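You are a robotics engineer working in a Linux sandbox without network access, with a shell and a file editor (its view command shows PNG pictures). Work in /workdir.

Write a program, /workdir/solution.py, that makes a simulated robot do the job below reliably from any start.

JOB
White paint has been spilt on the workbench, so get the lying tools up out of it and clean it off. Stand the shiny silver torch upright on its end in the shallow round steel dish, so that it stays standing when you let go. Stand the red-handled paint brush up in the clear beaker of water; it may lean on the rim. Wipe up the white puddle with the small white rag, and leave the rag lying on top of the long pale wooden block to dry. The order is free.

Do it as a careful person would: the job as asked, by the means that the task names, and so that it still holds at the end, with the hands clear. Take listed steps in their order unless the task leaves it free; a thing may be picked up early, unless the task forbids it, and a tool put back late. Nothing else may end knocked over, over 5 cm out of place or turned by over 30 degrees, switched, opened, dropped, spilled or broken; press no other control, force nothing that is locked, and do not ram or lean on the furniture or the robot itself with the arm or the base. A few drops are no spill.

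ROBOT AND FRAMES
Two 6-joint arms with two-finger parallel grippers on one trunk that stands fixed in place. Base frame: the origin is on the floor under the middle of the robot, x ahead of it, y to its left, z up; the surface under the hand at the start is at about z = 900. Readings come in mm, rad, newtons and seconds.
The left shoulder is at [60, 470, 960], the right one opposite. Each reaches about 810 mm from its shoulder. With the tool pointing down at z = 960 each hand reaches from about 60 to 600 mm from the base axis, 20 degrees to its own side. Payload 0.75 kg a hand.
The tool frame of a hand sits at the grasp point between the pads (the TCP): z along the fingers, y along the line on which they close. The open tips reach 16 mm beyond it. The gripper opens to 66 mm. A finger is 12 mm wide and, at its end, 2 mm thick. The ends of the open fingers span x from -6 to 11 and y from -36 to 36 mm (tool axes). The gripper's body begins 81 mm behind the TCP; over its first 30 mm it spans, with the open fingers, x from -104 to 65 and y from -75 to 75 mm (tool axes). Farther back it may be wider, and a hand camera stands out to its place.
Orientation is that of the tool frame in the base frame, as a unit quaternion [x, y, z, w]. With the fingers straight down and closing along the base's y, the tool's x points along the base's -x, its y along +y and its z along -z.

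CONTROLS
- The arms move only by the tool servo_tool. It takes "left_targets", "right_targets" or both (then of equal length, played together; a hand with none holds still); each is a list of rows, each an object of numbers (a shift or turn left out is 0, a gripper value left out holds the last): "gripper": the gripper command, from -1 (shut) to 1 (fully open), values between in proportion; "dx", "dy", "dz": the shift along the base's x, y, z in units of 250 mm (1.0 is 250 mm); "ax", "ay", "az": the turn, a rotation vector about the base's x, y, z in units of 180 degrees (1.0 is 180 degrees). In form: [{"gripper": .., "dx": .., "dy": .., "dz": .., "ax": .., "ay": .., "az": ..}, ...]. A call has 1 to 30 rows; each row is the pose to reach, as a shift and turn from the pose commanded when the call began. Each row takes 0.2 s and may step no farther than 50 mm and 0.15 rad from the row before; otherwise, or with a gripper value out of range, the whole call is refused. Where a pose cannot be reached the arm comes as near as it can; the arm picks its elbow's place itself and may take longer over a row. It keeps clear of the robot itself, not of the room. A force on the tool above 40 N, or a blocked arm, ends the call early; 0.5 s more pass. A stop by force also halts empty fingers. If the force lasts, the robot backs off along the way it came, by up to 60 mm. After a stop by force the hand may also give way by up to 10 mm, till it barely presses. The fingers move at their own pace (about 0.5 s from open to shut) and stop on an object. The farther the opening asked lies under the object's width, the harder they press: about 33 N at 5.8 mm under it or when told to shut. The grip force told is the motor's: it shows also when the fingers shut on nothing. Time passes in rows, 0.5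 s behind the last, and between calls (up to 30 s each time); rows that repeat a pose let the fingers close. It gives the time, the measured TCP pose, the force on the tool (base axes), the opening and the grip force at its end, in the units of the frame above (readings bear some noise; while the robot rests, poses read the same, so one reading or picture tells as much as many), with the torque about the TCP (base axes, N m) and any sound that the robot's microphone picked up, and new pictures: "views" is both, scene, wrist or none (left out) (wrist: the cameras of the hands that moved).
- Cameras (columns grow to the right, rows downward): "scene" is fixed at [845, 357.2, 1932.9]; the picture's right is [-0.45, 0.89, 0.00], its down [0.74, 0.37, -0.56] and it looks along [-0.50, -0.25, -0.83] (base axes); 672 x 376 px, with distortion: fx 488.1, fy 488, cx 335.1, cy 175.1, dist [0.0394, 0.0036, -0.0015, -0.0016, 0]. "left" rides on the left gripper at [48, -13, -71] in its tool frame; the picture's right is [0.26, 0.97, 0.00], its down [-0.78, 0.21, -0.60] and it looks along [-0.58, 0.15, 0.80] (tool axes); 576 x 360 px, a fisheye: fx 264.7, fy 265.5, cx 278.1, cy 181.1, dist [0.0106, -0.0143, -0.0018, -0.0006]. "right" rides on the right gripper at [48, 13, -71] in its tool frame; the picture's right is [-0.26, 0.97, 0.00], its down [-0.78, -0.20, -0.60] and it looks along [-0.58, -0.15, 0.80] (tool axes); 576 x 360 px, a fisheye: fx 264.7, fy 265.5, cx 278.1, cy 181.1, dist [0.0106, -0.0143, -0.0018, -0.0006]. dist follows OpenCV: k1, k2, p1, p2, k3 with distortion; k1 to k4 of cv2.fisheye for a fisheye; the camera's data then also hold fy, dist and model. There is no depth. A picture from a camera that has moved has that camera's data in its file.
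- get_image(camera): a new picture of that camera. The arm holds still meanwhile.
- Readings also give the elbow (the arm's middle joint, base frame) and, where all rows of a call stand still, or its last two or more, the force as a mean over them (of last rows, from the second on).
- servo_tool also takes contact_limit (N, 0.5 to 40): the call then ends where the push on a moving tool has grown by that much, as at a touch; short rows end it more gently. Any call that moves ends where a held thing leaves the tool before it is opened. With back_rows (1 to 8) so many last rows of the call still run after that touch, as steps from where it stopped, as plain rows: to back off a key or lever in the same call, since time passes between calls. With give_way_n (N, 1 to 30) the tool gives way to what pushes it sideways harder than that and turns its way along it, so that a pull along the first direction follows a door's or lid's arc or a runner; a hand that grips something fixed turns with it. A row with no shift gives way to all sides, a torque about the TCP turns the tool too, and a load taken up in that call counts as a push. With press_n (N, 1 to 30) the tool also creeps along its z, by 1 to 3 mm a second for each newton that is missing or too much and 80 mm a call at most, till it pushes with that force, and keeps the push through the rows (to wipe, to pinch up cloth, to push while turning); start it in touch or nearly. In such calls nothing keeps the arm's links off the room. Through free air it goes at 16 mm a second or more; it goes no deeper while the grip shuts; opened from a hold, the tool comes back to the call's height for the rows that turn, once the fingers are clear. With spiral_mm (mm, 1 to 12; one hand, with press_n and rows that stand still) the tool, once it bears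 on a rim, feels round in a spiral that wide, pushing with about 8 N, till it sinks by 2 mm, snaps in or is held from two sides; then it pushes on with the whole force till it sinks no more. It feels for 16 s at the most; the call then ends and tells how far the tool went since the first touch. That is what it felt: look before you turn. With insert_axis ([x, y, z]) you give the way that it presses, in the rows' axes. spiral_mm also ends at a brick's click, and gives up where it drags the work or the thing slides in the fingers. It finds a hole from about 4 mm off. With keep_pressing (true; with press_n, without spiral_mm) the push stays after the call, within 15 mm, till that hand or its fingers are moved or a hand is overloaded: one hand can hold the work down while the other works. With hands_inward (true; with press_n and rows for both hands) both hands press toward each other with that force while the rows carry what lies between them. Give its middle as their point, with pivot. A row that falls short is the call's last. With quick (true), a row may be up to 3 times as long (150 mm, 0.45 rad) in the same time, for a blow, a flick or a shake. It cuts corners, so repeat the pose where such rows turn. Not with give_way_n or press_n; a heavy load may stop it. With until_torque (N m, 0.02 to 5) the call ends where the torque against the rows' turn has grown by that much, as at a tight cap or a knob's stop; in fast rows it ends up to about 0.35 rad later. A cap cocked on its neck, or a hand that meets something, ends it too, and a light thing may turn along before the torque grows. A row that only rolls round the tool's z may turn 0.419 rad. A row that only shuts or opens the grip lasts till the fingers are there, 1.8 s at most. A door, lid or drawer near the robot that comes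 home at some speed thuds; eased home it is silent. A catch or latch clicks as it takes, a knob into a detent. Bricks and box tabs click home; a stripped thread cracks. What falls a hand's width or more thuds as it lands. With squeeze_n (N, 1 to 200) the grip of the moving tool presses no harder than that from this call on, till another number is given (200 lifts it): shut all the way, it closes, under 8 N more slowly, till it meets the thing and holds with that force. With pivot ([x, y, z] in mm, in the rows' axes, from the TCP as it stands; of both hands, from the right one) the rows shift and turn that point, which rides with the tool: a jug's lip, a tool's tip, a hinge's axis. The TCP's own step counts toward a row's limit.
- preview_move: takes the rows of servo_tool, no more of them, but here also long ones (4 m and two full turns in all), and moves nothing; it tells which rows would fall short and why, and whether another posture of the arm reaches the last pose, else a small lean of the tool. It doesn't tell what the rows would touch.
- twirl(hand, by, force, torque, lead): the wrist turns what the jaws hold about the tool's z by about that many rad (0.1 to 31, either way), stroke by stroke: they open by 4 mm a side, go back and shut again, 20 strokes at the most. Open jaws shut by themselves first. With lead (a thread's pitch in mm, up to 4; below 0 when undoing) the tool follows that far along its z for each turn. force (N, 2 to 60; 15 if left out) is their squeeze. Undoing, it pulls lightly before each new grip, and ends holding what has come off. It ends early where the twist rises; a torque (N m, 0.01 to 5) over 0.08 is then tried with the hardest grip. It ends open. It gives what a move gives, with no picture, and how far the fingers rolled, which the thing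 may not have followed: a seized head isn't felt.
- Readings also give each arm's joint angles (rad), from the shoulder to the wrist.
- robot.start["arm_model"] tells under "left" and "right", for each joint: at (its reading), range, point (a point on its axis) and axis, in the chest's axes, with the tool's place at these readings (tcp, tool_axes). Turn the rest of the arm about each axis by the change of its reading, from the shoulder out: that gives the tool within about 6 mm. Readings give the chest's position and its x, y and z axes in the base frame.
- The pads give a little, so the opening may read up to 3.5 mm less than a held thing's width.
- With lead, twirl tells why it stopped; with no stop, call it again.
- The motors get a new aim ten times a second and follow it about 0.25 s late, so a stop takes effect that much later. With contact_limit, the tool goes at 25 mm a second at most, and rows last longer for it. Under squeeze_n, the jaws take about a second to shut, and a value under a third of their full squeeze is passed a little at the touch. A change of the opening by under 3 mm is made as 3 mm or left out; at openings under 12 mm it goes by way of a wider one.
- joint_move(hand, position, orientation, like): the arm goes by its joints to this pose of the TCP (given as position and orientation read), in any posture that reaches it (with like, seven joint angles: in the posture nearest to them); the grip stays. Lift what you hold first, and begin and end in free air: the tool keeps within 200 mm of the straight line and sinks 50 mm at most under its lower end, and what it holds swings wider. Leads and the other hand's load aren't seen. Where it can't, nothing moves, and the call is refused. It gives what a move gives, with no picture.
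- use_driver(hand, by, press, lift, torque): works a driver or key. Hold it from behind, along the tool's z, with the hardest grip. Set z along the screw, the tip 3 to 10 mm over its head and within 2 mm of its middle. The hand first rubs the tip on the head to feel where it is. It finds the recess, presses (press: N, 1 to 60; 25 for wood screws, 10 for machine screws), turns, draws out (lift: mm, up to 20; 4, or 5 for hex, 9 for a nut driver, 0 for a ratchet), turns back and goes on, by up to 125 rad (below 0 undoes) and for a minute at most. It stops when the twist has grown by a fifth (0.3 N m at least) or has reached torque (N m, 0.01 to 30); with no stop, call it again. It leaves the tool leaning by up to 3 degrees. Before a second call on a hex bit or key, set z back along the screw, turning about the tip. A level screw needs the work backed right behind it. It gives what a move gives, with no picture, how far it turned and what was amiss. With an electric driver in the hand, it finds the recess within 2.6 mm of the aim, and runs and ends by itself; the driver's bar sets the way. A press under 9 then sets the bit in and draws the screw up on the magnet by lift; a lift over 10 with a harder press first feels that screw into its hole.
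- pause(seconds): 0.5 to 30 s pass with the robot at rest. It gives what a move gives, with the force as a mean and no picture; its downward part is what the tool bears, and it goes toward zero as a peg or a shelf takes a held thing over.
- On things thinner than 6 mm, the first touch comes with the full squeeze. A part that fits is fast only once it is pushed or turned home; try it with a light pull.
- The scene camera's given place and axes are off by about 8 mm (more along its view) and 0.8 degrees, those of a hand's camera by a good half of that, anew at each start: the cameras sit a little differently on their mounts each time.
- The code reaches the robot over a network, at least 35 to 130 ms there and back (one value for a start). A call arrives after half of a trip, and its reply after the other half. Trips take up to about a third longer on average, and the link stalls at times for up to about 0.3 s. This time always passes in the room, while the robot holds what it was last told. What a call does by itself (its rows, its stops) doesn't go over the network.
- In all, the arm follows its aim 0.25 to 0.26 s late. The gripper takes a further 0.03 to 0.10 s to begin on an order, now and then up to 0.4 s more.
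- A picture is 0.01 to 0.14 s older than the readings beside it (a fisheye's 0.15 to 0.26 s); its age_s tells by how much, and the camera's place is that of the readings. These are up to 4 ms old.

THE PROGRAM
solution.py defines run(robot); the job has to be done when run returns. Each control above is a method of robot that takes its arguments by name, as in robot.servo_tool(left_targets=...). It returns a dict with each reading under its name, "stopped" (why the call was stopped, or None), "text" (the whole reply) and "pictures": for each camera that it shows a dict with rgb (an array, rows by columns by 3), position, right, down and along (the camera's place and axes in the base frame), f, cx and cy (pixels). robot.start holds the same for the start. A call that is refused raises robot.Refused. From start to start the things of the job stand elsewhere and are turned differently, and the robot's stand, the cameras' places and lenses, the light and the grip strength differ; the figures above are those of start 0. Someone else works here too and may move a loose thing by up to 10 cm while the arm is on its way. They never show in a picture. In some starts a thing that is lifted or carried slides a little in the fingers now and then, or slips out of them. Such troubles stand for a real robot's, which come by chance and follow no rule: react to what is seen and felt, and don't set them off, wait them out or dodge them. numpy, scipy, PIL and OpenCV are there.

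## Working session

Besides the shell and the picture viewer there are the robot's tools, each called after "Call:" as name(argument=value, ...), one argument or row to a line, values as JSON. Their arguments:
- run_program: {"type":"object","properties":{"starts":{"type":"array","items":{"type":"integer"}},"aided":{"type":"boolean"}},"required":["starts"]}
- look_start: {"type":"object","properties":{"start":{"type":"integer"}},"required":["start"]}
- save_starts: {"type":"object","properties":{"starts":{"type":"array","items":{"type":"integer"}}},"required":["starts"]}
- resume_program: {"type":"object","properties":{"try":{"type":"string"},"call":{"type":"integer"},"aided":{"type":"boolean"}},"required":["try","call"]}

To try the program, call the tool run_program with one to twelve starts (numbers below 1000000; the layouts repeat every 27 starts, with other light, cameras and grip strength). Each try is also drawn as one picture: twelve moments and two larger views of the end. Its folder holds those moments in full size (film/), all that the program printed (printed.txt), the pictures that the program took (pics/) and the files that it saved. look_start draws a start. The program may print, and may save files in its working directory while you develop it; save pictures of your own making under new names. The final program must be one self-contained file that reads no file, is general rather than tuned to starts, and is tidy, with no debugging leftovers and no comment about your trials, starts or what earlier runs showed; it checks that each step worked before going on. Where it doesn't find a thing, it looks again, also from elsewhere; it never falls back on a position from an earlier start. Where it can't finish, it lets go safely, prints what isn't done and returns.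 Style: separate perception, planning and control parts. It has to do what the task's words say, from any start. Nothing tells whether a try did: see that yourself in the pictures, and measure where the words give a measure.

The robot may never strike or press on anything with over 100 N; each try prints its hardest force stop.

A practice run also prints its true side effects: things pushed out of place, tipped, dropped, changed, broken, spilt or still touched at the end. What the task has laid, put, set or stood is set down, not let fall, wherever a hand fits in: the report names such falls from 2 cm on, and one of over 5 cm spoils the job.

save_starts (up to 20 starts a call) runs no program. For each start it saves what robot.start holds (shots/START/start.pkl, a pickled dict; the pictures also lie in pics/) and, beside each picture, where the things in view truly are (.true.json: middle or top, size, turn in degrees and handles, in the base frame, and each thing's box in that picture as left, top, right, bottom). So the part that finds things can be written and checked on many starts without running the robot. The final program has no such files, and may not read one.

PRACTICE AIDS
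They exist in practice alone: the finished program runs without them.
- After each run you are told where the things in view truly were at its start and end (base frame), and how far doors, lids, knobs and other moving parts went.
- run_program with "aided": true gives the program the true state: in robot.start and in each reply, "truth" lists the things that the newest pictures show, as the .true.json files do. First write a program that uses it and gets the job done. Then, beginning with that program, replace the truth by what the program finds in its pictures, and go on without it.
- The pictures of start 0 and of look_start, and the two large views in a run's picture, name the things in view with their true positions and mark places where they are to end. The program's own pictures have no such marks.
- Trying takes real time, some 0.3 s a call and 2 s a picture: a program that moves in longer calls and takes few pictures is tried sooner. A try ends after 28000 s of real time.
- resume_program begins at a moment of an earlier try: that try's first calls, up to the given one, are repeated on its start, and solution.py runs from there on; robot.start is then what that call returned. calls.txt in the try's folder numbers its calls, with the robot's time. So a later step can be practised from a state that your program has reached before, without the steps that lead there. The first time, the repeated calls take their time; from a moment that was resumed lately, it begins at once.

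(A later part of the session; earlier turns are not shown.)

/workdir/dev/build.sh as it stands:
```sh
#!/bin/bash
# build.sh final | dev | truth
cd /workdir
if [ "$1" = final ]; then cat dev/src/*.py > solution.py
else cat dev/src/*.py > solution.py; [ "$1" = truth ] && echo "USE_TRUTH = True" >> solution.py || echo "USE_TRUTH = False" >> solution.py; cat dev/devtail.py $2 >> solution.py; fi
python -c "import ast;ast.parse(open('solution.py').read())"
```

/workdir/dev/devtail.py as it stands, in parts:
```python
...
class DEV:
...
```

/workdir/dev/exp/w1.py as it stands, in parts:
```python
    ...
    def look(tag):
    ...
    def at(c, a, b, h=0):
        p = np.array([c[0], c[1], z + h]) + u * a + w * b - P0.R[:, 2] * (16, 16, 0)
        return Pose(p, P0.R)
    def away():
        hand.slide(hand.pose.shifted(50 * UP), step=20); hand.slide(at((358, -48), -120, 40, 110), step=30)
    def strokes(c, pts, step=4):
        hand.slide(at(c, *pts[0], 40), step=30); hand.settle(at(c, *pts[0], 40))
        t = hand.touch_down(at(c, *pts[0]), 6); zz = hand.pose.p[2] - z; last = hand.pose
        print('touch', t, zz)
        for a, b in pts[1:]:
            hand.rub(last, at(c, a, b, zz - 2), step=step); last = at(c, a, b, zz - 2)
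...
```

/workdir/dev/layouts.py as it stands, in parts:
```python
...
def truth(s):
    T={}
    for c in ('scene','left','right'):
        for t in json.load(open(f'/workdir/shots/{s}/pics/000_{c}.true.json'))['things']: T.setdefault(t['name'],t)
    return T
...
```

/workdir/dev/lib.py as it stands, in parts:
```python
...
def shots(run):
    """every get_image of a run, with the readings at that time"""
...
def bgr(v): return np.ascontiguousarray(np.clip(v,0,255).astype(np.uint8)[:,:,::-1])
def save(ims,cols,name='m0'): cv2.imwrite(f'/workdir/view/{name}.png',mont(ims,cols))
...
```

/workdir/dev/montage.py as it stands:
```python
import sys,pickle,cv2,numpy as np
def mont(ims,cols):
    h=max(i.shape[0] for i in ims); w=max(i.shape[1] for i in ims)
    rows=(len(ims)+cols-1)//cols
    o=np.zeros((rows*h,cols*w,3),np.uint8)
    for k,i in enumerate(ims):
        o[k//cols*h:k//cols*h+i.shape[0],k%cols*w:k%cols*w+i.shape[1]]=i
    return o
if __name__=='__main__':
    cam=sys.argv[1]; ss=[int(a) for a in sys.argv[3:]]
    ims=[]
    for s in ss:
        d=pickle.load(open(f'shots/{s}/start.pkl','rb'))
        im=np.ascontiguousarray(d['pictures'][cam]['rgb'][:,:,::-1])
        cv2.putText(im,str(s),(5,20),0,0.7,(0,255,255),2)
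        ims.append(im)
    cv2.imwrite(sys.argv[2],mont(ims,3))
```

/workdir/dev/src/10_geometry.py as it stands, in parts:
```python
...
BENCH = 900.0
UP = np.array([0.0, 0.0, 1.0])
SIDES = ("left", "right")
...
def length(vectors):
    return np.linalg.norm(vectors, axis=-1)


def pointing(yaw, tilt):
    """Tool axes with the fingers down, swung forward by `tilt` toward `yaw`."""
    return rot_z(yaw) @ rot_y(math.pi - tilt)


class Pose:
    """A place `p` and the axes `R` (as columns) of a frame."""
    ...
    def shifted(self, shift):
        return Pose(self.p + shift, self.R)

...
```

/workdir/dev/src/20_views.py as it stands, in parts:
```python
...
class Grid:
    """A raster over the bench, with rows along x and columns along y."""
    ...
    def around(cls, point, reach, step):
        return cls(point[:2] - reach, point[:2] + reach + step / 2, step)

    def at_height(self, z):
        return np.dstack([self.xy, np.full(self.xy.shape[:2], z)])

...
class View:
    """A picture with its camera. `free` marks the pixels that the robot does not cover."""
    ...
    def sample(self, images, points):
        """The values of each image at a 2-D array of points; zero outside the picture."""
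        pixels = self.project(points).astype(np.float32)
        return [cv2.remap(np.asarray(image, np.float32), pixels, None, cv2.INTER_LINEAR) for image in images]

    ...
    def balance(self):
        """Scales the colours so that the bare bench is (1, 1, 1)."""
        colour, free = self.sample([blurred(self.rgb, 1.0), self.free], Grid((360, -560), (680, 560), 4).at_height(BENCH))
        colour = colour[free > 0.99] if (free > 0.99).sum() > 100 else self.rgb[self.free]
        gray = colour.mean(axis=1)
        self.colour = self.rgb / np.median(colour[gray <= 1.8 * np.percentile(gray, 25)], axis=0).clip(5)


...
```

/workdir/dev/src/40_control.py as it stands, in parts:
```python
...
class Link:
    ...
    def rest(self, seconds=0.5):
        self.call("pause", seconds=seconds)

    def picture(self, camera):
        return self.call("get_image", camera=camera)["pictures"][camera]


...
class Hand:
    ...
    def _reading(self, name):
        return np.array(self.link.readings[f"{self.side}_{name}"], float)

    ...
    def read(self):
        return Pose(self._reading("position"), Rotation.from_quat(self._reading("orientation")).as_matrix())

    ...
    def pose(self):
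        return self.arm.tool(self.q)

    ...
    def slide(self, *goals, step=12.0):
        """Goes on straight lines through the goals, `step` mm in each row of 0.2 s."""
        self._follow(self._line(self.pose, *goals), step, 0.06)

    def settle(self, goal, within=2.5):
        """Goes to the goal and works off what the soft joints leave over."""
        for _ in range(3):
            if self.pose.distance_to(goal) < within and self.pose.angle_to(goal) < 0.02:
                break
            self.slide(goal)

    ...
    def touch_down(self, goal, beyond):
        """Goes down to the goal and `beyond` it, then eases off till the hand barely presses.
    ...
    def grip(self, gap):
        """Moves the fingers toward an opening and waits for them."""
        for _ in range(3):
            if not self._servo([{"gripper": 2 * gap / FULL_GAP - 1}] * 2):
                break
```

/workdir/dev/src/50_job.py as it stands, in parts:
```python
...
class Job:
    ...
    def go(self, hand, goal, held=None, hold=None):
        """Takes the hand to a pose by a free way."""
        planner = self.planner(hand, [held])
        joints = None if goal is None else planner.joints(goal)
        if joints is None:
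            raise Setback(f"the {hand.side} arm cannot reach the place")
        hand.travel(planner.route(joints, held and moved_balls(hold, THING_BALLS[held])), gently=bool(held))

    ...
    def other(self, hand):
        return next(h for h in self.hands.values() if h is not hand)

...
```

View /workdir/view/m0.png

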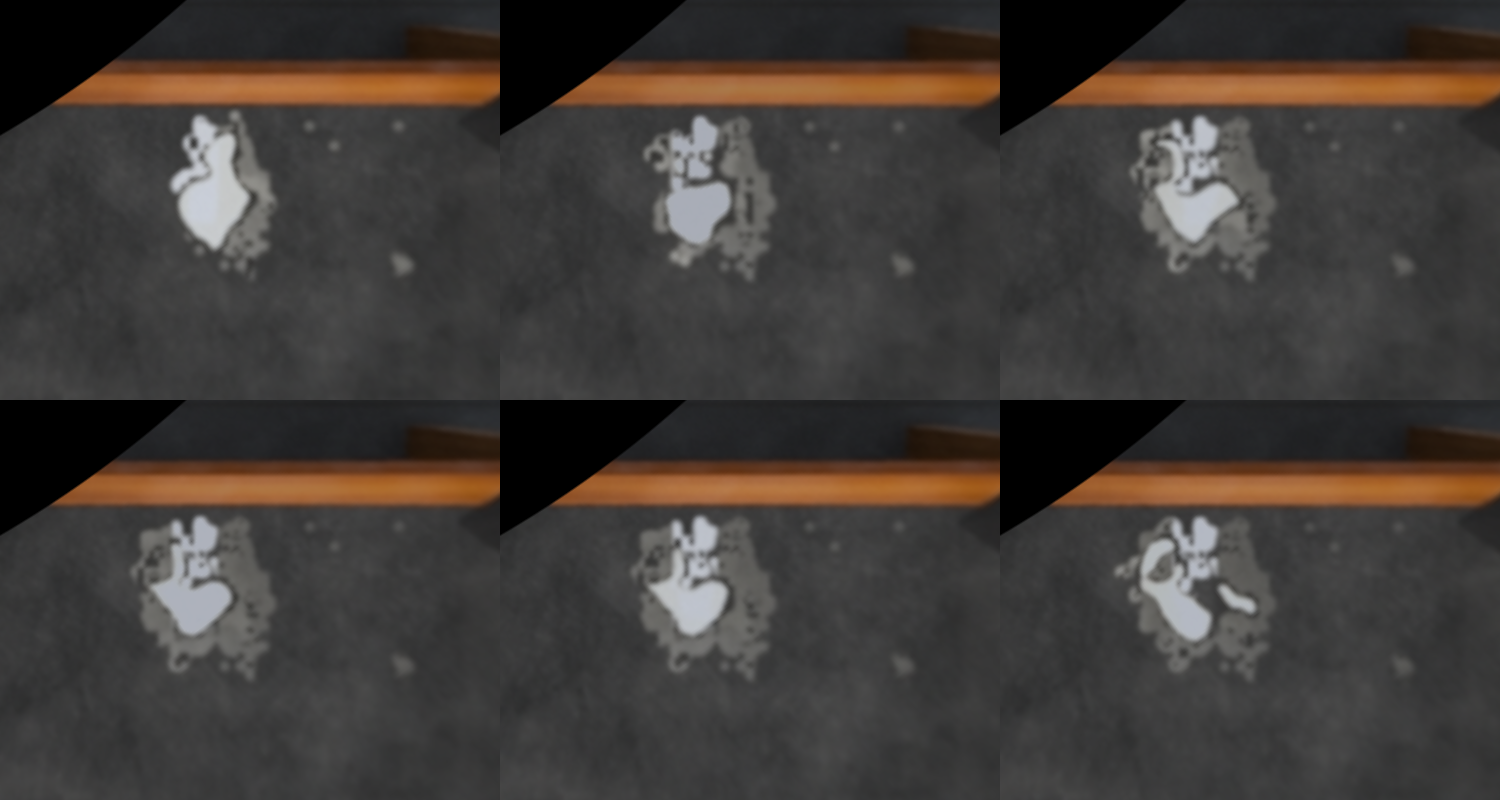

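```bash
cd /workdir && cat > dev/t6.py <<'E'
exec(open('/workdir/dev/lib.py').read())
ims=[]
for run,idx in (('runs/018_start4',None),('runs/016_start3',None)):
  for s in shots(run):
    if s.cam=='right' and ('watch' in s.notes or 'wiped' in s.notes or 'obs' in s.notes) and 'pose' in s.ex:
        v=View(s.pic); v.pose=Pose(*s.ex['pose']); v.balance()
        rag0=np.array(shots(run)[0].truth['rag']['centre']) if 'rag' in shots(run)[0].truth else None
        c=rag0+(-187,-289,0)
        g=Grid.around(c,90,0.5); o=v.sample([v.colour],g.at_height(BENCH))[0]
        sel=g.xy[...,0]>c[0]-45
        b=o[...,2]; mx=np.percentile(b[sel],99)
        print(run,s.i,s.t,s.notes,round(mx,2),((b>(1+mx)/2)&sel).sum()/4)
        if 'obs' not in s.notes: ims.append(bgr(o*50))
save(ims,4)
E
python dev/t6.py; cat dev/puddle.py
```

```text
runs/018_start4 22 24.6 watch 1.28 2864.75
runs/018_start4 46 52.4 obs short torch 1.37 2553.75
runs/018_start4 54 58.9 obs hover torch 1.34 2689.75
runs/018_start4 60 65.8 obs seat 9.7 1.4 3191.0
runs/018_start4 78 93.7 watch 3.83 4367.25
runs/018_start4 131 202.2 wiped 3.52 1550.5
import sys; sys.path.insert(0,'/workdir/dev')
from cam import *; from montage import mont
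ims=[]
for d in sys.argv[1:]:
    log=pickle.load(open(d+'/log.pkl','rb')); row=[]
    for i,c,p,last,tr in pics(log):
        if c!='right' or i==0: continue
        C=Cam(p); o=C.ortho(C.rgb,235.,400,-135,30,0.65,interp=cv2.INTER_CUBIC)[:,:,::-1].copy()
        cv2.putText(o,'t%d'%last['clock'],(3,14),0,0.5,(0,255,255)); row.append(o)
    ims.append(mont(row,7))
cv2.imwrite('/workdir/view/m0.png',np.vstack(ims))
```

View /workdir/view/m0.png

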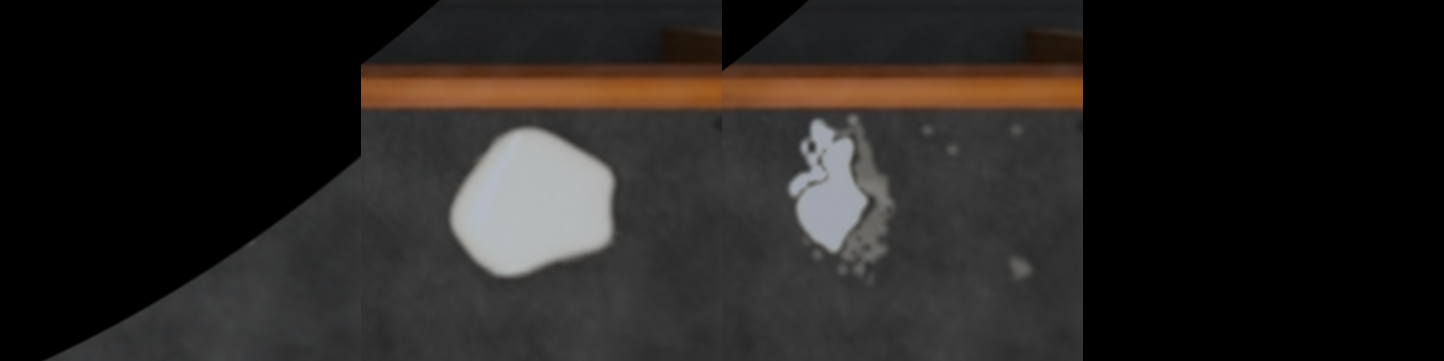

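```bash
cd /workdir && python - <<'E'
import cv2,sys,glob
sys.path.insert(0,'dev')
from montage import mont
r='runs/018_start4/pics/'
ims=[cv2.imread(r+n) for n in ['098_left.png','107_left.png','111_left.png','161_left.png','172_left.png','175_left.png']]
cv2.imwrite('view/m0.png',mont(ims,3))
E
```

```text
(no output)
```

View /workdir/view/m0.png

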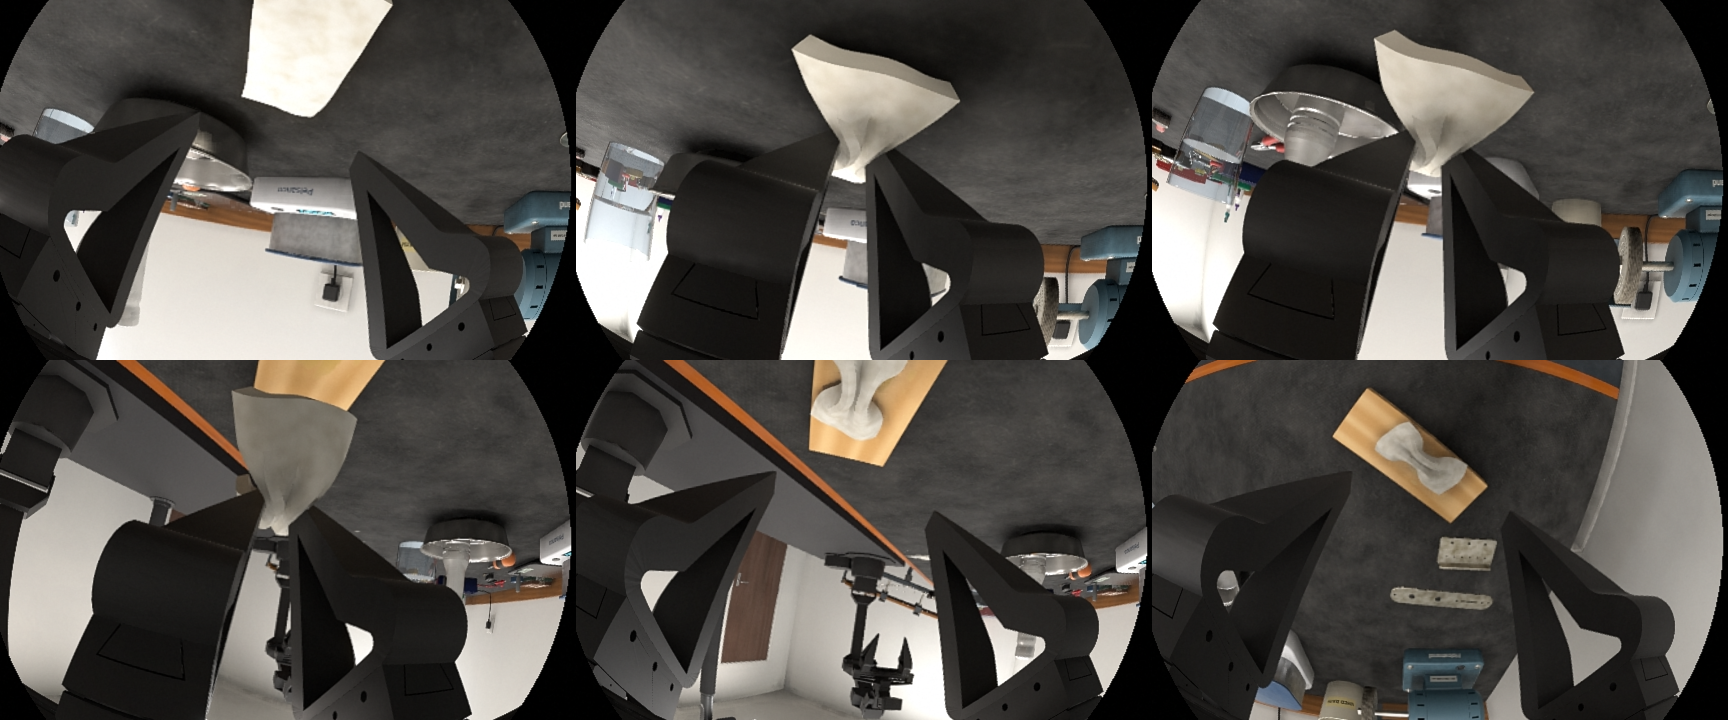

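```bash
cd /workdir && python - <<'E'
s=open('dev/exp/w1.py').read()
head=s[:s.index("    try:\n")]
body='''    def pinch(along):
        job.link.rest(2.0); job.link.picture('left'); job.link.picture('scene')
        th = DEV.truth['rag']; cs = np.array(th['own_corners']); ax = cs[1] + cs[2] - cs[0] - cs[3]; ax /= length(ax)
        if ax @ u < 0: ax = -ax
        p = np.array(th['centre']) + ax * along; print('rag', th['centre'], cs, p)
        hand.slide(at(p, 0, 0, 40), step=30); hand.settle(at(p, 0, 0, 40)); print(hand.touch_down(at(p, 0, 0), 6))
        hand.grip(10.5); job.link.rest(1); hand.slide(hand.pose.shifted(40 * UP)); print(hand.gap, hand.squeeze); job.link.picture('left'); job.link.picture('right')
    def lay():
        hand.slide(at((400, 30), 0, 0, 50), step=30); hand.slide(at((400, 30), 0, 0, 2), step=6); hand.grip(66); hand.slide(hand.pose.shifted(60 * UP))
    try:
        away(); c = look('base')
        for along in (34, -34):
            lay(); pinch(along)
            strokes(c, [(0, -30), (0, 30), (0, -30), (12, -30), (12, 30), (-12, 30), (-12, -30), (0, 0)]); job.link.picture('left'); job.link.picture('right'); job.link.rest(10); away(); c = look('end')
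    except Exception: print(traceback.format_exc())
'''
open('dev/exp/w2.py','w').write(head+body)
E
dev/build.sh dev dev/exp/w2.py
```

```text
(no output)
```

Call:
resume_program(
  try="018_start4",
  call=126,
  aided=true,
)

```text
start 4: the program ran to its end; ended at 330 s after 78 calls; force stops 0; side effects: none; picture: runs/020_start4/film.png
truly, at the start (base frame, mm): torch middle [360.0, 228.0, 922.0], turned -86.0 degrees; steel parts dish middle [587.0, 100.0, 921.0], turned 78.0 degrees; paint brush middle [410.0, -408.0, 908.0], turned 89.0 degrees; water beaker middle [519.0, -62.0, 960.0], turned 93.0 degrees; white rag middle [545.0, 241.0, 903.0], its own corners [[492.0, 257.0, 903.0], [564.0, 193.0, 903.0], [597.0, 223.0, 903.0], [525.0, 287.0, 903.0]], 100% lying open; maple offcut middle [437.0, 415.0, 910.0], turned 54.0 degrees; guitar neck middle [154.0, -771.0, 992.0], turned -21.0 degrees; inner neck holder bar middle [209.0, -807.0, 1020.0], turned to -0.0 degrees (shut 0.0, open 110.0); sanding block middle [578.0, -539.0, 910.0], turned -42.0 degrees; sixth tuning peg middle [-14.0, -662.0, 975.0], turned to 0.0 degrees (shut 0.0, open 360.0); high E guitar string middle [274.0, -824.0, 944.0]; B guitar string middle [250.0, -821.0, 941.0]; outer neck holder bar middle [45.0, -746.0, 980.0], turned to 0.6 degrees (shut 0.0, open 110.0); G guitar string middle [232.0, -815.0, 933.0]; D guitar string middle [227.0, -820.0, 930.0]; A guitar string middle [232.0, -833.0, 932.0]
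truly, at the end (base frame, mm): torch middle [568.0, 97.0, 996.0], turned -12.0 degrees; steel parts dish middle [587.0, 100.0, 921.0], turned 79.0 degrees; paint brush middle [410.0, -408.0, 908.0], turned 89.0 degrees; water beaker middle [519.0, -62.0, 960.0], turned 93.0 degrees; white rag middle [390.0, 62.0, 907.0], its own corners [[358.0, 77.0, 903.0], [392.0, 31.0, 902.0], [408.0, 23.0, 903.0], [402.0, 73.0, 903.0]], 62% lying open; maple offcut middle [437.0, 415.0, 910.0], turned 54.0 degrees; pliers middle [622.0, -120.0, 908.0], turned -98.0 degrees; cleaner start key middle [763.0, 105.0, 940.0], slid to -0.0 (shut 0.0, open 2.0); cross screwdriver middle [730.0, -120.0, 915.0], turned -84.0 degrees
truly, parts that move: inner neck holder bar turns from 0 (shut) to 110 (open) degrees: -0 at the start, -0 to -0 on the way, -0 at the end; sixth tuning peg turns from 0 (shut) to 360 (open) degrees: 0 at the start, 0 to 0 on the way, 0 at the end; outer neck holder bar turns from 0 (shut) to 110 (open) degrees: 0.6 at the start, 0.6 to 0.6 on the way, 0.6 at the end; cleaner start key slides from 0 (shut) to 2 (open) mm: -0 at the start, -0 to -0 on the way, -0 at the end
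P0 [301.6 -53.1 984.3] [[-0.2  1.   0.2]
 [ 0.7  0.3 -0.6]
 [-0.6 -0.  -0.8]] 10.5 0.9
base t 200.7 white 1244.0 film 1500.0 [363.6 -84.6] 10.5 1.6
rag [394.0, 40.0, 905.0] [[364.  75. 903.]
 [382.   5. 903.]
 [421.   5. 903.]
 [404.  79. 903.]] [402.   7. 905.]
9.704827812353415
10.5 1.2
touch 8.488566210026875 4.7679548354633425
end t 262.4 white 1117.25 film 1423.0 [361.1 -85.6] 10.5 0.3
rag [390.0, 60.0, 907.0] [[362.  69. 903.]
 [392.  31. 902.]
 [408.  23. 903.]
 [405.  72. 903.]] [377.9  91.8 907.4]
9.317800276906155
10.8 0.0
touch 9.990801825382505 5.468082940065074
end t 329.8 white 1275.5 film 2172.5 [367.  -70.9] 10.8 0.0
```

```bash
cd /workdir && python - <<'E'
import cv2,sys,glob
sys.path.insert(0,'dev')
from montage import mont
ims=[cv2.resize(cv2.imread(f),(450,360)) for f in sorted(glob.glob('runs/020_start4/o*.png'))]
fs=sorted(glob.glob('runs/020_start4/pics/*_right.png')); print(fs)
ims+= [cv2.imread(f)[:,60:510] for f in fs[2:4]+fs[5:7]]
cv2.imwrite('view/m0.png',mont(ims,4))
E
```

```text
['runs/020_start4/pics/161_right.png', 'runs/020_start4/pics/179_right.png', 'runs/020_start4/pics/196_right.png', 'runs/020_start4/pics/202_right.png', 'runs/020_start4/pics/220_right.png', 'runs/020_start4/pics/236_right.png', 'runs/020_start4/pics/242_right.png']
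```

View /workdir/view/m0.png

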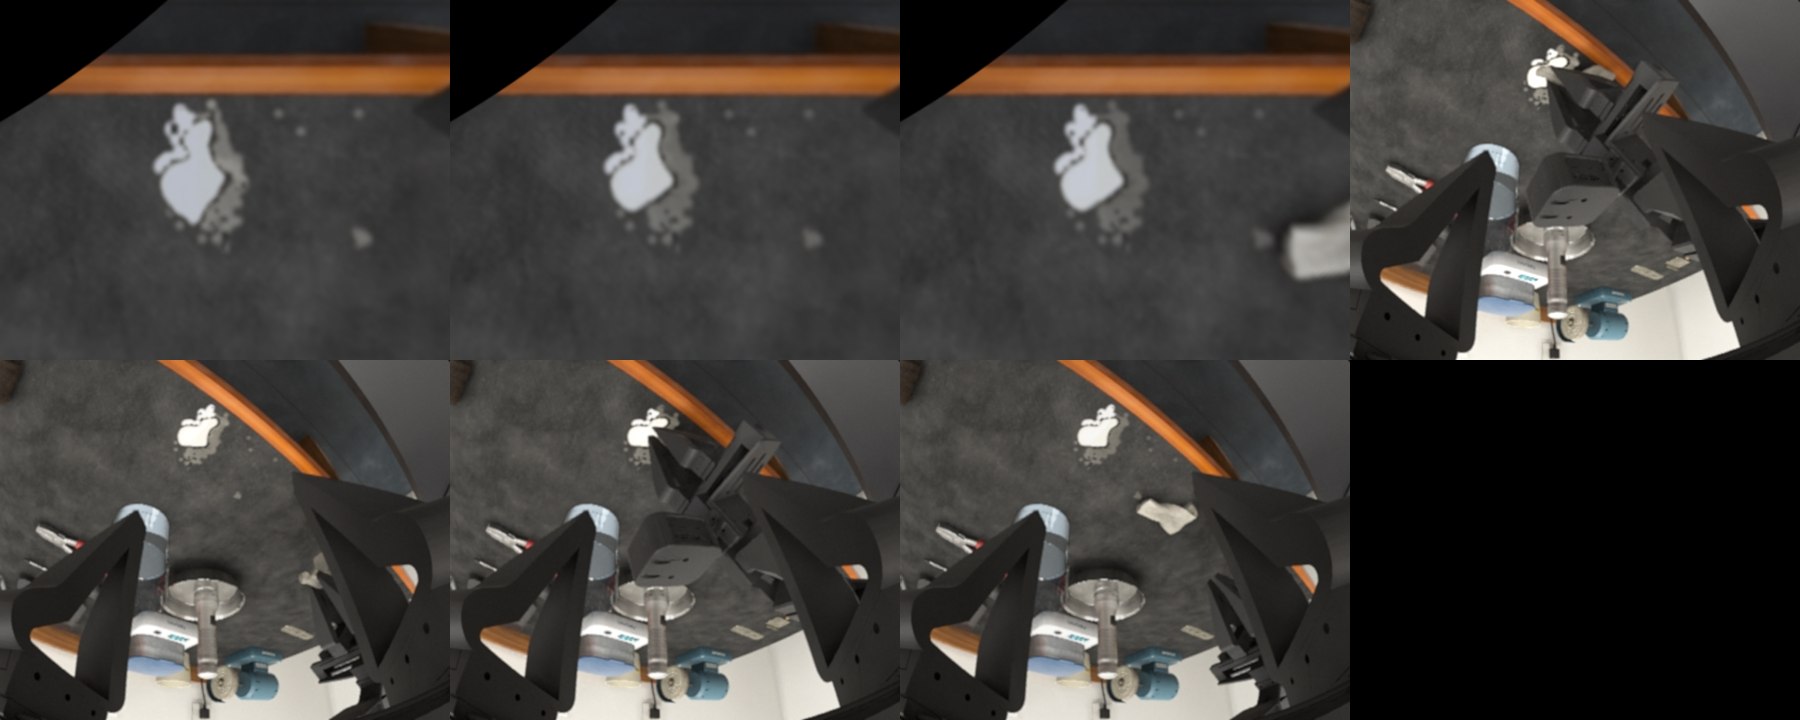

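```bash
cd /workdir && cat > dev/exp/w3.py <<'E'

def run(robot):
    old = pickle.load(open('/workdir/runs/018_start4/log.pkl', 'rb'))
    job = Job(robot); hand, other = job.hands['left'], job.hands['right']
    ex = old[130][3]
    for s in SIDES: job.hands[s].arm.unknowns = ex['unknowns'][s]
    job.link.rest()
    try:
        if hand.gap < 20: hand.slide(hand.pose.shifted(np.array([0, 150, 60])), step=30)
        y = -135 if hand.gap < 20 else -115
        P = Pose((368, y, 990), pointing(math.pi / 2, 1.13))
        job.go(other, P); other.settle(P)
        for z in (945, 932):
            other.settle(Pose((368, y, z), P.R)); job.link.rest(); job.link.picture('right'); print(other.pose.p, other._reading('wrist_force'))
    except Exception: print(traceback.format_exc())
E
dev/build.sh dev dev/exp/w3.py
```

```text
(no output)
```

Call:
resume_program(
  try="018_start4",
  call=126,
)

```text
start 4: the program ran to its end; ended at 207 s after 11 calls; force stops 0; side effects: rag is still touched; picture: runs/021_start4/film.png
truly, at the start (base frame, mm): torch middle [360.0, 228.0, 922.0], turned -86.0 degrees; steel parts dish middle [587.0, 100.0, 921.0], turned 78.0 degrees; paint brush middle [410.0, -408.0, 908.0], turned 89.0 degrees; water beaker middle [519.0, -62.0, 960.0], turned 93.0 degrees; white rag middle [545.0, 241.0, 903.0], its own corners [[492.0, 257.0, 903.0], [564.0, 193.0, 903.0], [597.0, 223.0, 903.0], [525.0, 287.0, 903.0]], 100% lying open; maple offcut middle [437.0, 415.0, 910.0], turned 54.0 degrees; guitar neck middle [154.0, -771.0, 992.0], turned -21.0 degrees; inner neck holder bar middle [209.0, -807.0, 1020.0], turned to -0.0 degrees (shut 0.0, open 110.0); sanding block middle [578.0, -539.0, 910.0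], turned -42.0 degrees; sixth tuning peg middle [-14.0, -662.0, 975.0], turned to 0.0 degrees (shut 0.0, open 360.0); high E guitar string middle [274.0, -824.0, 944.0]; B guitar string middle [250.0, -821.0, 941.0]; outer neck holder bar middle [45.0, -746.0, 980.0], turned to 0.6 degrees (shut 0.0, open 110.0); G guitar string middle [232.0, -815.0, 933.0]; D guitar string middle [227.0, -820.0, 930.0]; A guitar string middle [232.0, -833.0, 932.0]
truly, at the end (base frame, mm): torch middle [568.0, 97.0, 996.0], turned -12.0 degrees; steel parts dish middle [587.0, 100.0, 921.0], turned 79.0 degrees; paint brush middle [410.0, -408.0, 908.0], turned 89.0 degrees; water beaker middle [519.0, -62.0, 960.0], turned 93.0 degrees; white rag middle [296.0, 94.0, 1049.0], its own corners [[268.0, 129.0, 1041.0], [287.0, 60.0, 1037.0], [321.0, 62.0, 1038.0], [307.0, 131.0, 1038.0]], 60% lying open; maple offcut middle [437.0, 415.0, 910.0], turned 54.0 degrees; pliers middle [622.0, -120.0, 908.0], turned -98.0 degrees; cross screwdriver middle [730.0, -120.0, 915.0], turned -84.0 degrees
truly, parts that move: inner neck holder bar turns from 0 (shut) to 110 (open) degrees: -0 at the start, -0 to -0 on the way, -0 at the end; sixth tuning peg turns from 0 (shut) to 360 (open) degrees: 0 at the start, 0 to 0 on the way, 0 at the end; outer neck holder bar turns from 0 (shut) to 110 (open) degrees: 0.6 at the start, 0.6 to 0.6 on the way, 0.6 at the end
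[ 368.4 -135.4  944.8] [-9.4 -5.1  1.1]
[ 366.4 -135.1  933.2] [-0.9  1.4  4.4]
```

Call:
resume_program(
  try="018_start4",
  call=77,
)

```text
start 4: the program ran to its end; ended at 106 s after 12 calls; force stops 0; side effects: none; picture: runs/022_start4/film.png
truly, at the start (base frame, mm): torch middle [360.0, 228.0, 922.0], turned -86.0 degrees; steel parts dish middle [587.0, 100.0, 921.0], turned 78.0 degrees; paint brush middle [410.0, -408.0, 908.0], turned 89.0 degrees; water beaker middle [519.0, -62.0, 960.0], turned 93.0 degrees; white rag middle [545.0, 241.0, 903.0], its own corners [[492.0, 257.0, 903.0], [564.0, 193.0, 903.0], [597.0, 223.0, 903.0], [525.0, 287.0, 903.0]], 100% lying open; maple offcut middle [437.0, 415.0, 910.0], turned 54.0 degrees; guitar neck middle [154.0, -771.0, 992.0], turned -21.0 degrees; inner neck holder bar middle [209.0, -807.0, 1020.0], turned to -0.0 degrees (shut 0.0, open 110.0); sanding block middle [578.0, -539.0, 910.0], turned -42.0 degrees; sixth tuning peg middle [-14.0, -662.0, 975.0], turned to 0.0 degrees (shut 0.0, open 360.0); high E guitar string middle [274.0, -824.0, 944.0]; B guitar string middle [250.0, -821.0, 941.0]; outer neck holder bar middle [45.0, -746.0, 980.0], turned to 0.6 degrees (shut 0.0, open 110.0); G guitar string middle [232.0, -815.0, 933.0]; D guitar string middle [227.0, -820.0, 930.0]; A guitar string middle [232.0, -833.0, 932.0]
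truly, at the end (base frame, mm): torch middle [568.0, 97.0, 996.0], turned -12.0 degrees; steel parts dish middle [587.0, 100.0, 921.0], turned 79.0 degrees; paint brush middle [410.0, -408.0, 908.0], turned 89.0 degrees; water beaker middle [519.0, -62.0, 960.0], turned 93.0 degrees; white rag middle [545.0, 241.0, 903.0], its own corners [[492.0, 257.0, 903.0], [564.0, 193.0, 903.0], [597.0, 223.0, 903.0], [525.0, 287.0, 903.0]], 100% lying open; maple offcut middle [437.0, 415.0, 910.0], turned 54.0 degrees; pliers middle [622.0, -120.0, 908.0], turned -98.0 degrees; cross screwdriver middle [730.0, -120.0, 915.0], turned -84.0 degrees; old bridge plate middle [550.0, 500.0, 906.0], turned -90.0 degrees
truly, parts that move: inner neck holder bar turns from 0 (shut) to 110 (open) degrees: -0 at the start, -0 to -0 on the way, -0 at the end; sixth tuning peg turns from 0 (shut) to 360 (open) degrees: 0 at the start, 0 to 0 on the way, 0 at the end; outer neck holder bar turns from 0 (shut) to 110 (open) degrees: 0.6 at the start, 0.6 to 0.6 on the way, 0.6 at the end; fifth tuning peg turns from 0 (shut) to 360 (open) degrees: 0 at the start, 0 to 0 on the way, 0 at the end; cleaner start key slides from 0 (shut) to 2 (open) mm: -0 at the start, -0 to -0 on the way, -0 at the end; buffing wheel turns from 0 (shut) to 360 (open) degrees: 0 at the start, 0 to 0 on the way, 0 at the end; cleaner lid turns from 0 (shut) to 105 (open) degrees: -0 at the start, -0 to -0 on the way, -0 at the end
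[ 366.8 -115.7  942.9] [ 0.  -1.4  2.8]
[ 368.3 -116.5  930.3] [0.4 0.4 4.9]
```

```bash
cd /workdir && python - <<'E'
import cv2,sys,glob
sys.path.insert(0,'dev')
from montage import mont
ims=[]
for r in ('022','021'):
    fs=sorted(glob.glob(f'runs/{r}_start4/pics/*_right.png'))
    ims+= [cv2.resize(cv2.imread(f)[0:150,120:460],None,fx=2.5,fy=2.5,interpolation=cv2.INTER_CUBIC)[::-1,::-1] for f in fs[-2:]]
cv2.imwrite('view/m0.png',mont(ims,2))
E
```

```text
(no output)
```

View /workdir/view/m0.png

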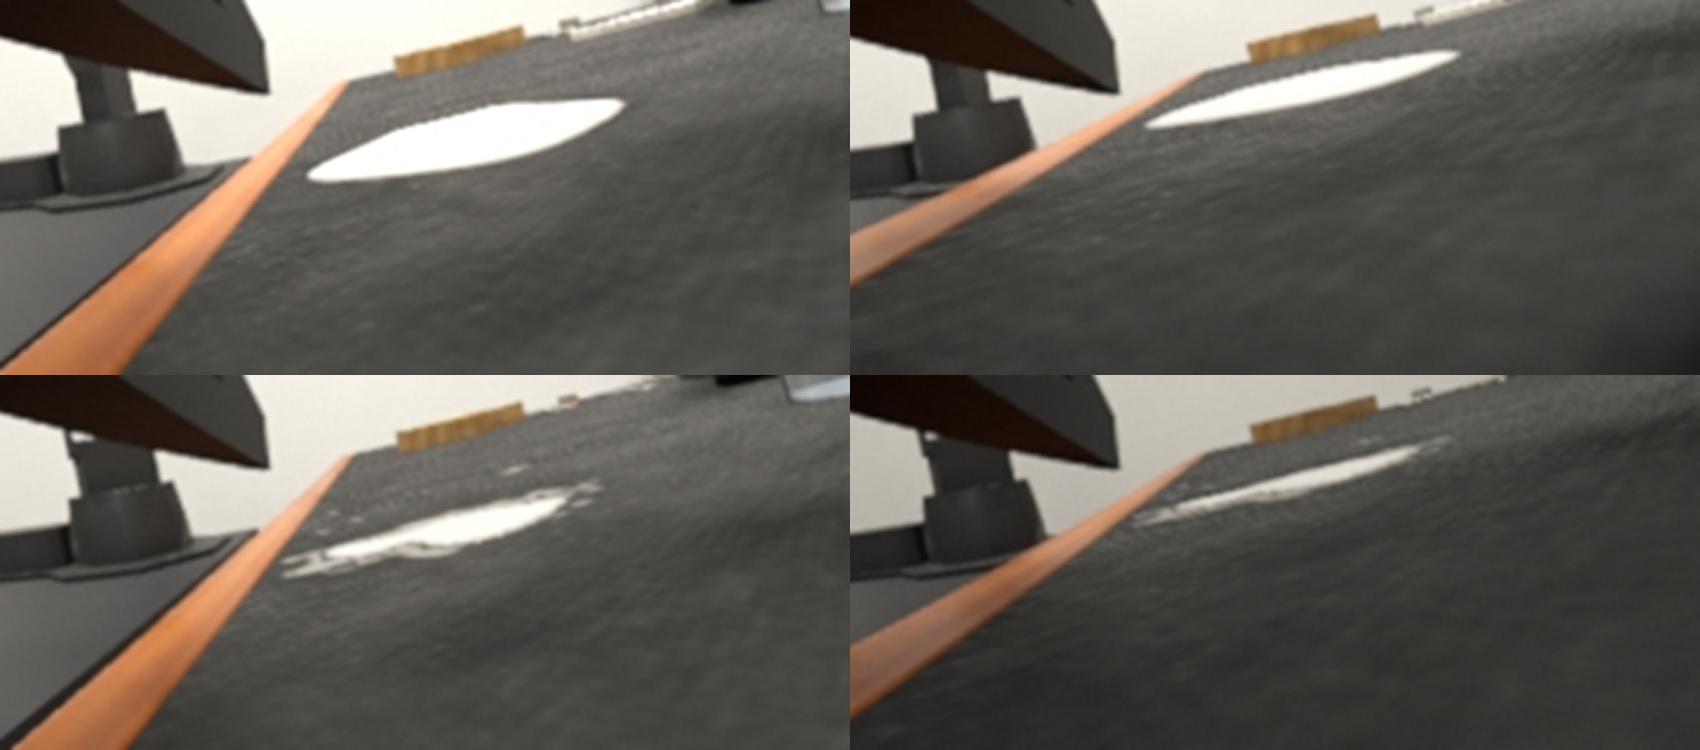

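```bash
cd /workdir && for r in 011_start29 011_start56 012_start29 013_start56; do echo "== $r"; cat runs/$r/printed.txt | cut -c1-150 | head -30; done; sed -n '/^def run/,$p' runs/012_start29/solution.py; sed -n '/^def run/,$p' runs/011_start29/solution.py
```

```text
== 011_start29
shut t14.9 [486.5 236.5 920.1]  F [-8.6, 0.4, 9.1] gap 6.4 14.5 q [-0.46  0.32  1.64 -0.11  0.89  0.33] 
shut t87.0 [309.4 -53.8 922. ]  F [-1.1, 3.1, 2.8] gap 3.3 33.7 q [-1.13  0.63  1.13  0.01  1.08 -0.03] 
wiped t108.5 [303.3 -52.4 921.8]  F [-18.7, 6.9, 14.1] gap 3.3 33.7 q [-1.11  0.61  1.16 -0.07  1.06  0.09] 
== 011_start56
shut t10.4 [483.8 235.8 920.3]  F [0.6, -5.2, 11.1] gap 13.0 3.3 q [-0.47  0.32  1.65 -0.12  0.89  0.33] 
wiped t32.5 [302.5 -53.3 918.1]  F [-9.3, -16.4, 17.7] gap 10.8 0.1 q [-1.11  0.61  1.17 -0.08  1.04  0.09] 
== 012_start29
shut t11.0 [488.5 240.2 920.3]  F [-2.1, -0.6, 10.3] gap 13.4 0.7 q [-0.46  0.32  1.64 -0.11  0.9   0.34] 
== 013_start56
shut t303.7 [316.2 -86.  922.8]  F [5.4, -14.2, 0.2] gap 13.6 0.2 q [-1.13  0.77  0.88 -0.03  1.18  0.11] 
def run(robot):
    b=Bot(robot)
    try:
        h='left'; c=np.array([495,241,903.])
        b.jmove('right',(270,-230,1040),aim(1.45,-0.1))
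        def pick(c,az,g,along=0):
            R=aim(az,0.3); c=np.array([c[0]+along*math.cos(az),c[1]+along*math.sin(az),903.])-R[:,2]*16*[1,1,0]
            go(b,h,c+[0,0,100],R); go(b,h,c+[0,0,45],R)
            b.line(h,c+[0,0,14],R,step=5)
            b.grip(h,g,1); b.show(h,'shut')
            b.line(h,c+[0,0,130],R)
        pick(c,-0.726,-0.7)
        P=np.array([308,-48,916.]); az=-1.12; R=aim(az,0.3)
        u=np.array([math.cos(az),math.sin(az),0]); v=np.array([-u[1],u[0],0])
        go(b,h,P+[0,0,130]-u*60,R)
        S=P-u*62
        go(b,h,S+[0,0,30],R); b.line(h,S+[0,0,0],R,step=8); b.grip(h,0.5); b.line(h,S+[0,0,50],R); b.grip(h,1); b.line(h,S-u*90+[0,0,90],R)
        for t in (0.5,5,10,20,30,30):
            b.call('pause',seconds=t); b.pic(h); b.pic('right')
    finally: b.save()
def run(robot):
    b=Bot(robot); var={482:'A',339:'B',440:'C',363:'D'}[round(robot.start['pictures']['scene']['f']-0.01)]
    try:
        h='left'; c=np.array([495,241,903.])
        b.jmove('right',(270,-230,1040),aim(1.45,-0.1))
        def pick(c,az,g):
            R=aim(az,0.3); c=np.array([c[0],c[1],903.])-R[:,2]*16*[1,1,0]
            go(b,h,c+[0,0,100],R); go(b,h,c+[0,0,45],R)
            b.line(h,c+[0,0,13],R,step=5)
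            b.grip(h,g,1); b.show(h,'shut')
            b.line(h,c+[0,0,130],R); b.call('pause',seconds=0.5); b.pic(h)
        pick(c,-0.726,-1 if var=='B' else -0.6)
        P=np.array([308,-48,916.]); az=-1.12; R=aim(az,0.3)
        u=np.array([math.cos(az),math.sin(az),0]); v=np.array([-u[1],u[0],0])
        def look():
            b.line(h,b.pose(h)[0]+[0,0,30],R); b.line(h,P+[0,0,100]-u*80,R); b.call('pause',seconds=0.5); b.pic('right')
        go(b,h,P+[0,0,130]-u*60,R)
        if var=='B':
            go(b,h,P+[0,0,30],R); b.line(h,P+[0,0,0],R,step=8); b.grip(h,0.5); b.line(h,P+[0,0,60],R); b.grip(h,1)
            b.call('pause',seconds=30); b.call('pause',seconds=20); b.pic('right')
            t=T(b,'white rag'); k=np.array(t['own_corners']); d=k[1]+k[2]-k[0]-k[3]
            pick(t['centre'],math.atan2(d[1],d[0]),-1); look()
        for k in range(5 if var=='B' else 7):
            S=P+u*(0,20,-20)[k%3]
            go(b,h,S+[0,0,30]+v*50,R)
            b.line(h,S+v*50+[0,0,-4],R,step=8)
            for sg in (-1,1):
                b.line(h,S+v*50*sg+[0,0,-4],R,step=3.6)
            if k==0: b.show(h,'wiped')
            look()
    finally: b.save()
```

```bash
cd /workdir && python dev/puddle.py runs/011_start29 runs/011_start56 runs/012_start29 runs/013_start56 runs/014_start56 && python -c "
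import cv2; a=cv2.imread('view/m0.png'); print(a.shape)"
```

```text
(1270, 1778, 3)
```

View /workdir/view/m0.png

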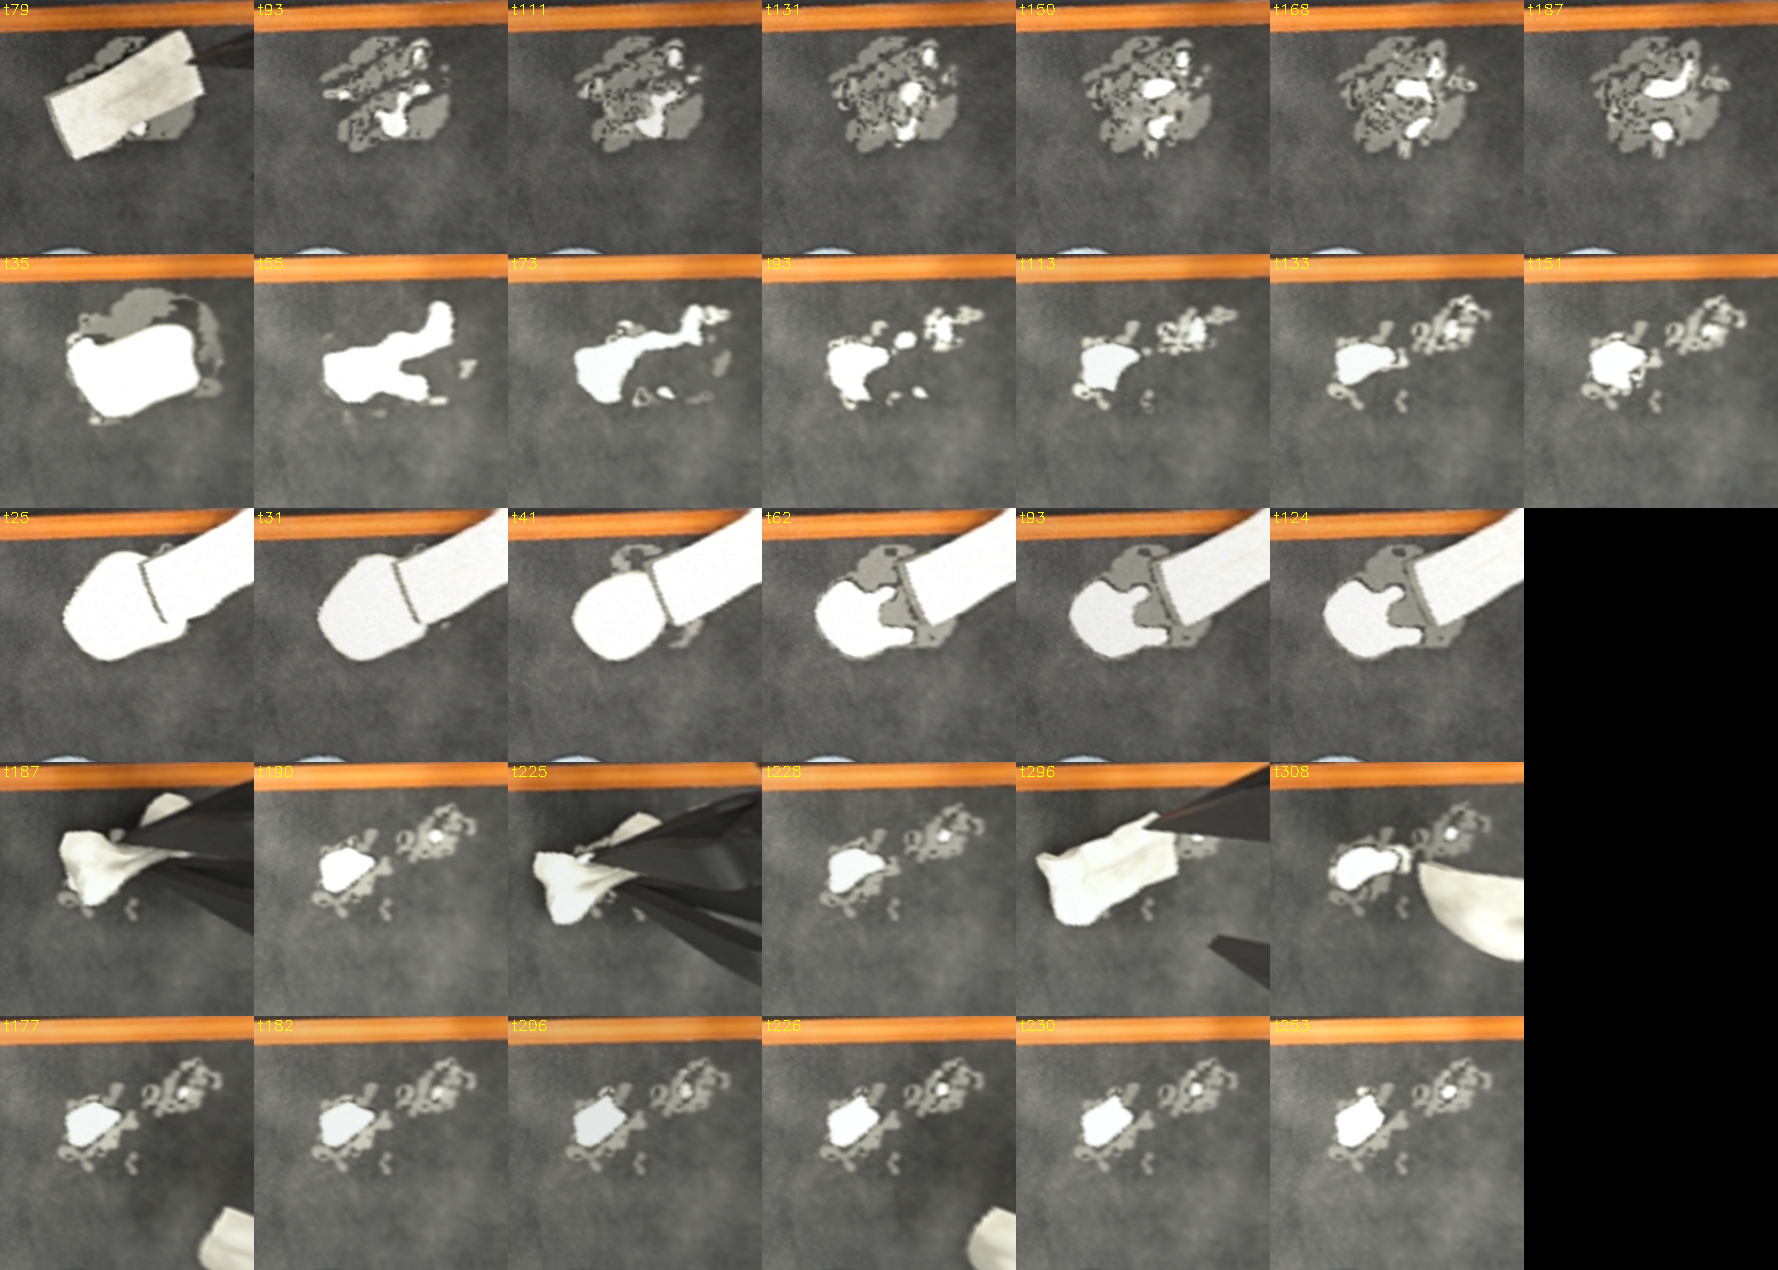

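```bash
cd /workdir && python - <<'E'
s=open('dev/exp/w2.py').read()
head=s[:s.index("    def lay():")]
body='''    def lay(c, a):
        hand.slide(at(c, a, 0, 50), step=30); hand.settle(at(c, a, 0, 40)); hand.touch_down(at(c, a, 0), 3); hand.grip(40); hand.slide(hand.pose.shifted(40 * UP)); hand.grip(66); away()
        look('laid'); job.link.rest(30); look('laid30')
    try:
        away(); c = look('base')
        for a in (30, 0):
            lay(c, a); pinch(0); away(); c = look('lifted')
    except Exception: print(traceback.format_exc())
'''
open('dev/exp/w4.py','w').write(head+body)
E
dev/build.sh dev dev/exp/w4.py
```

```text
(no output)
```

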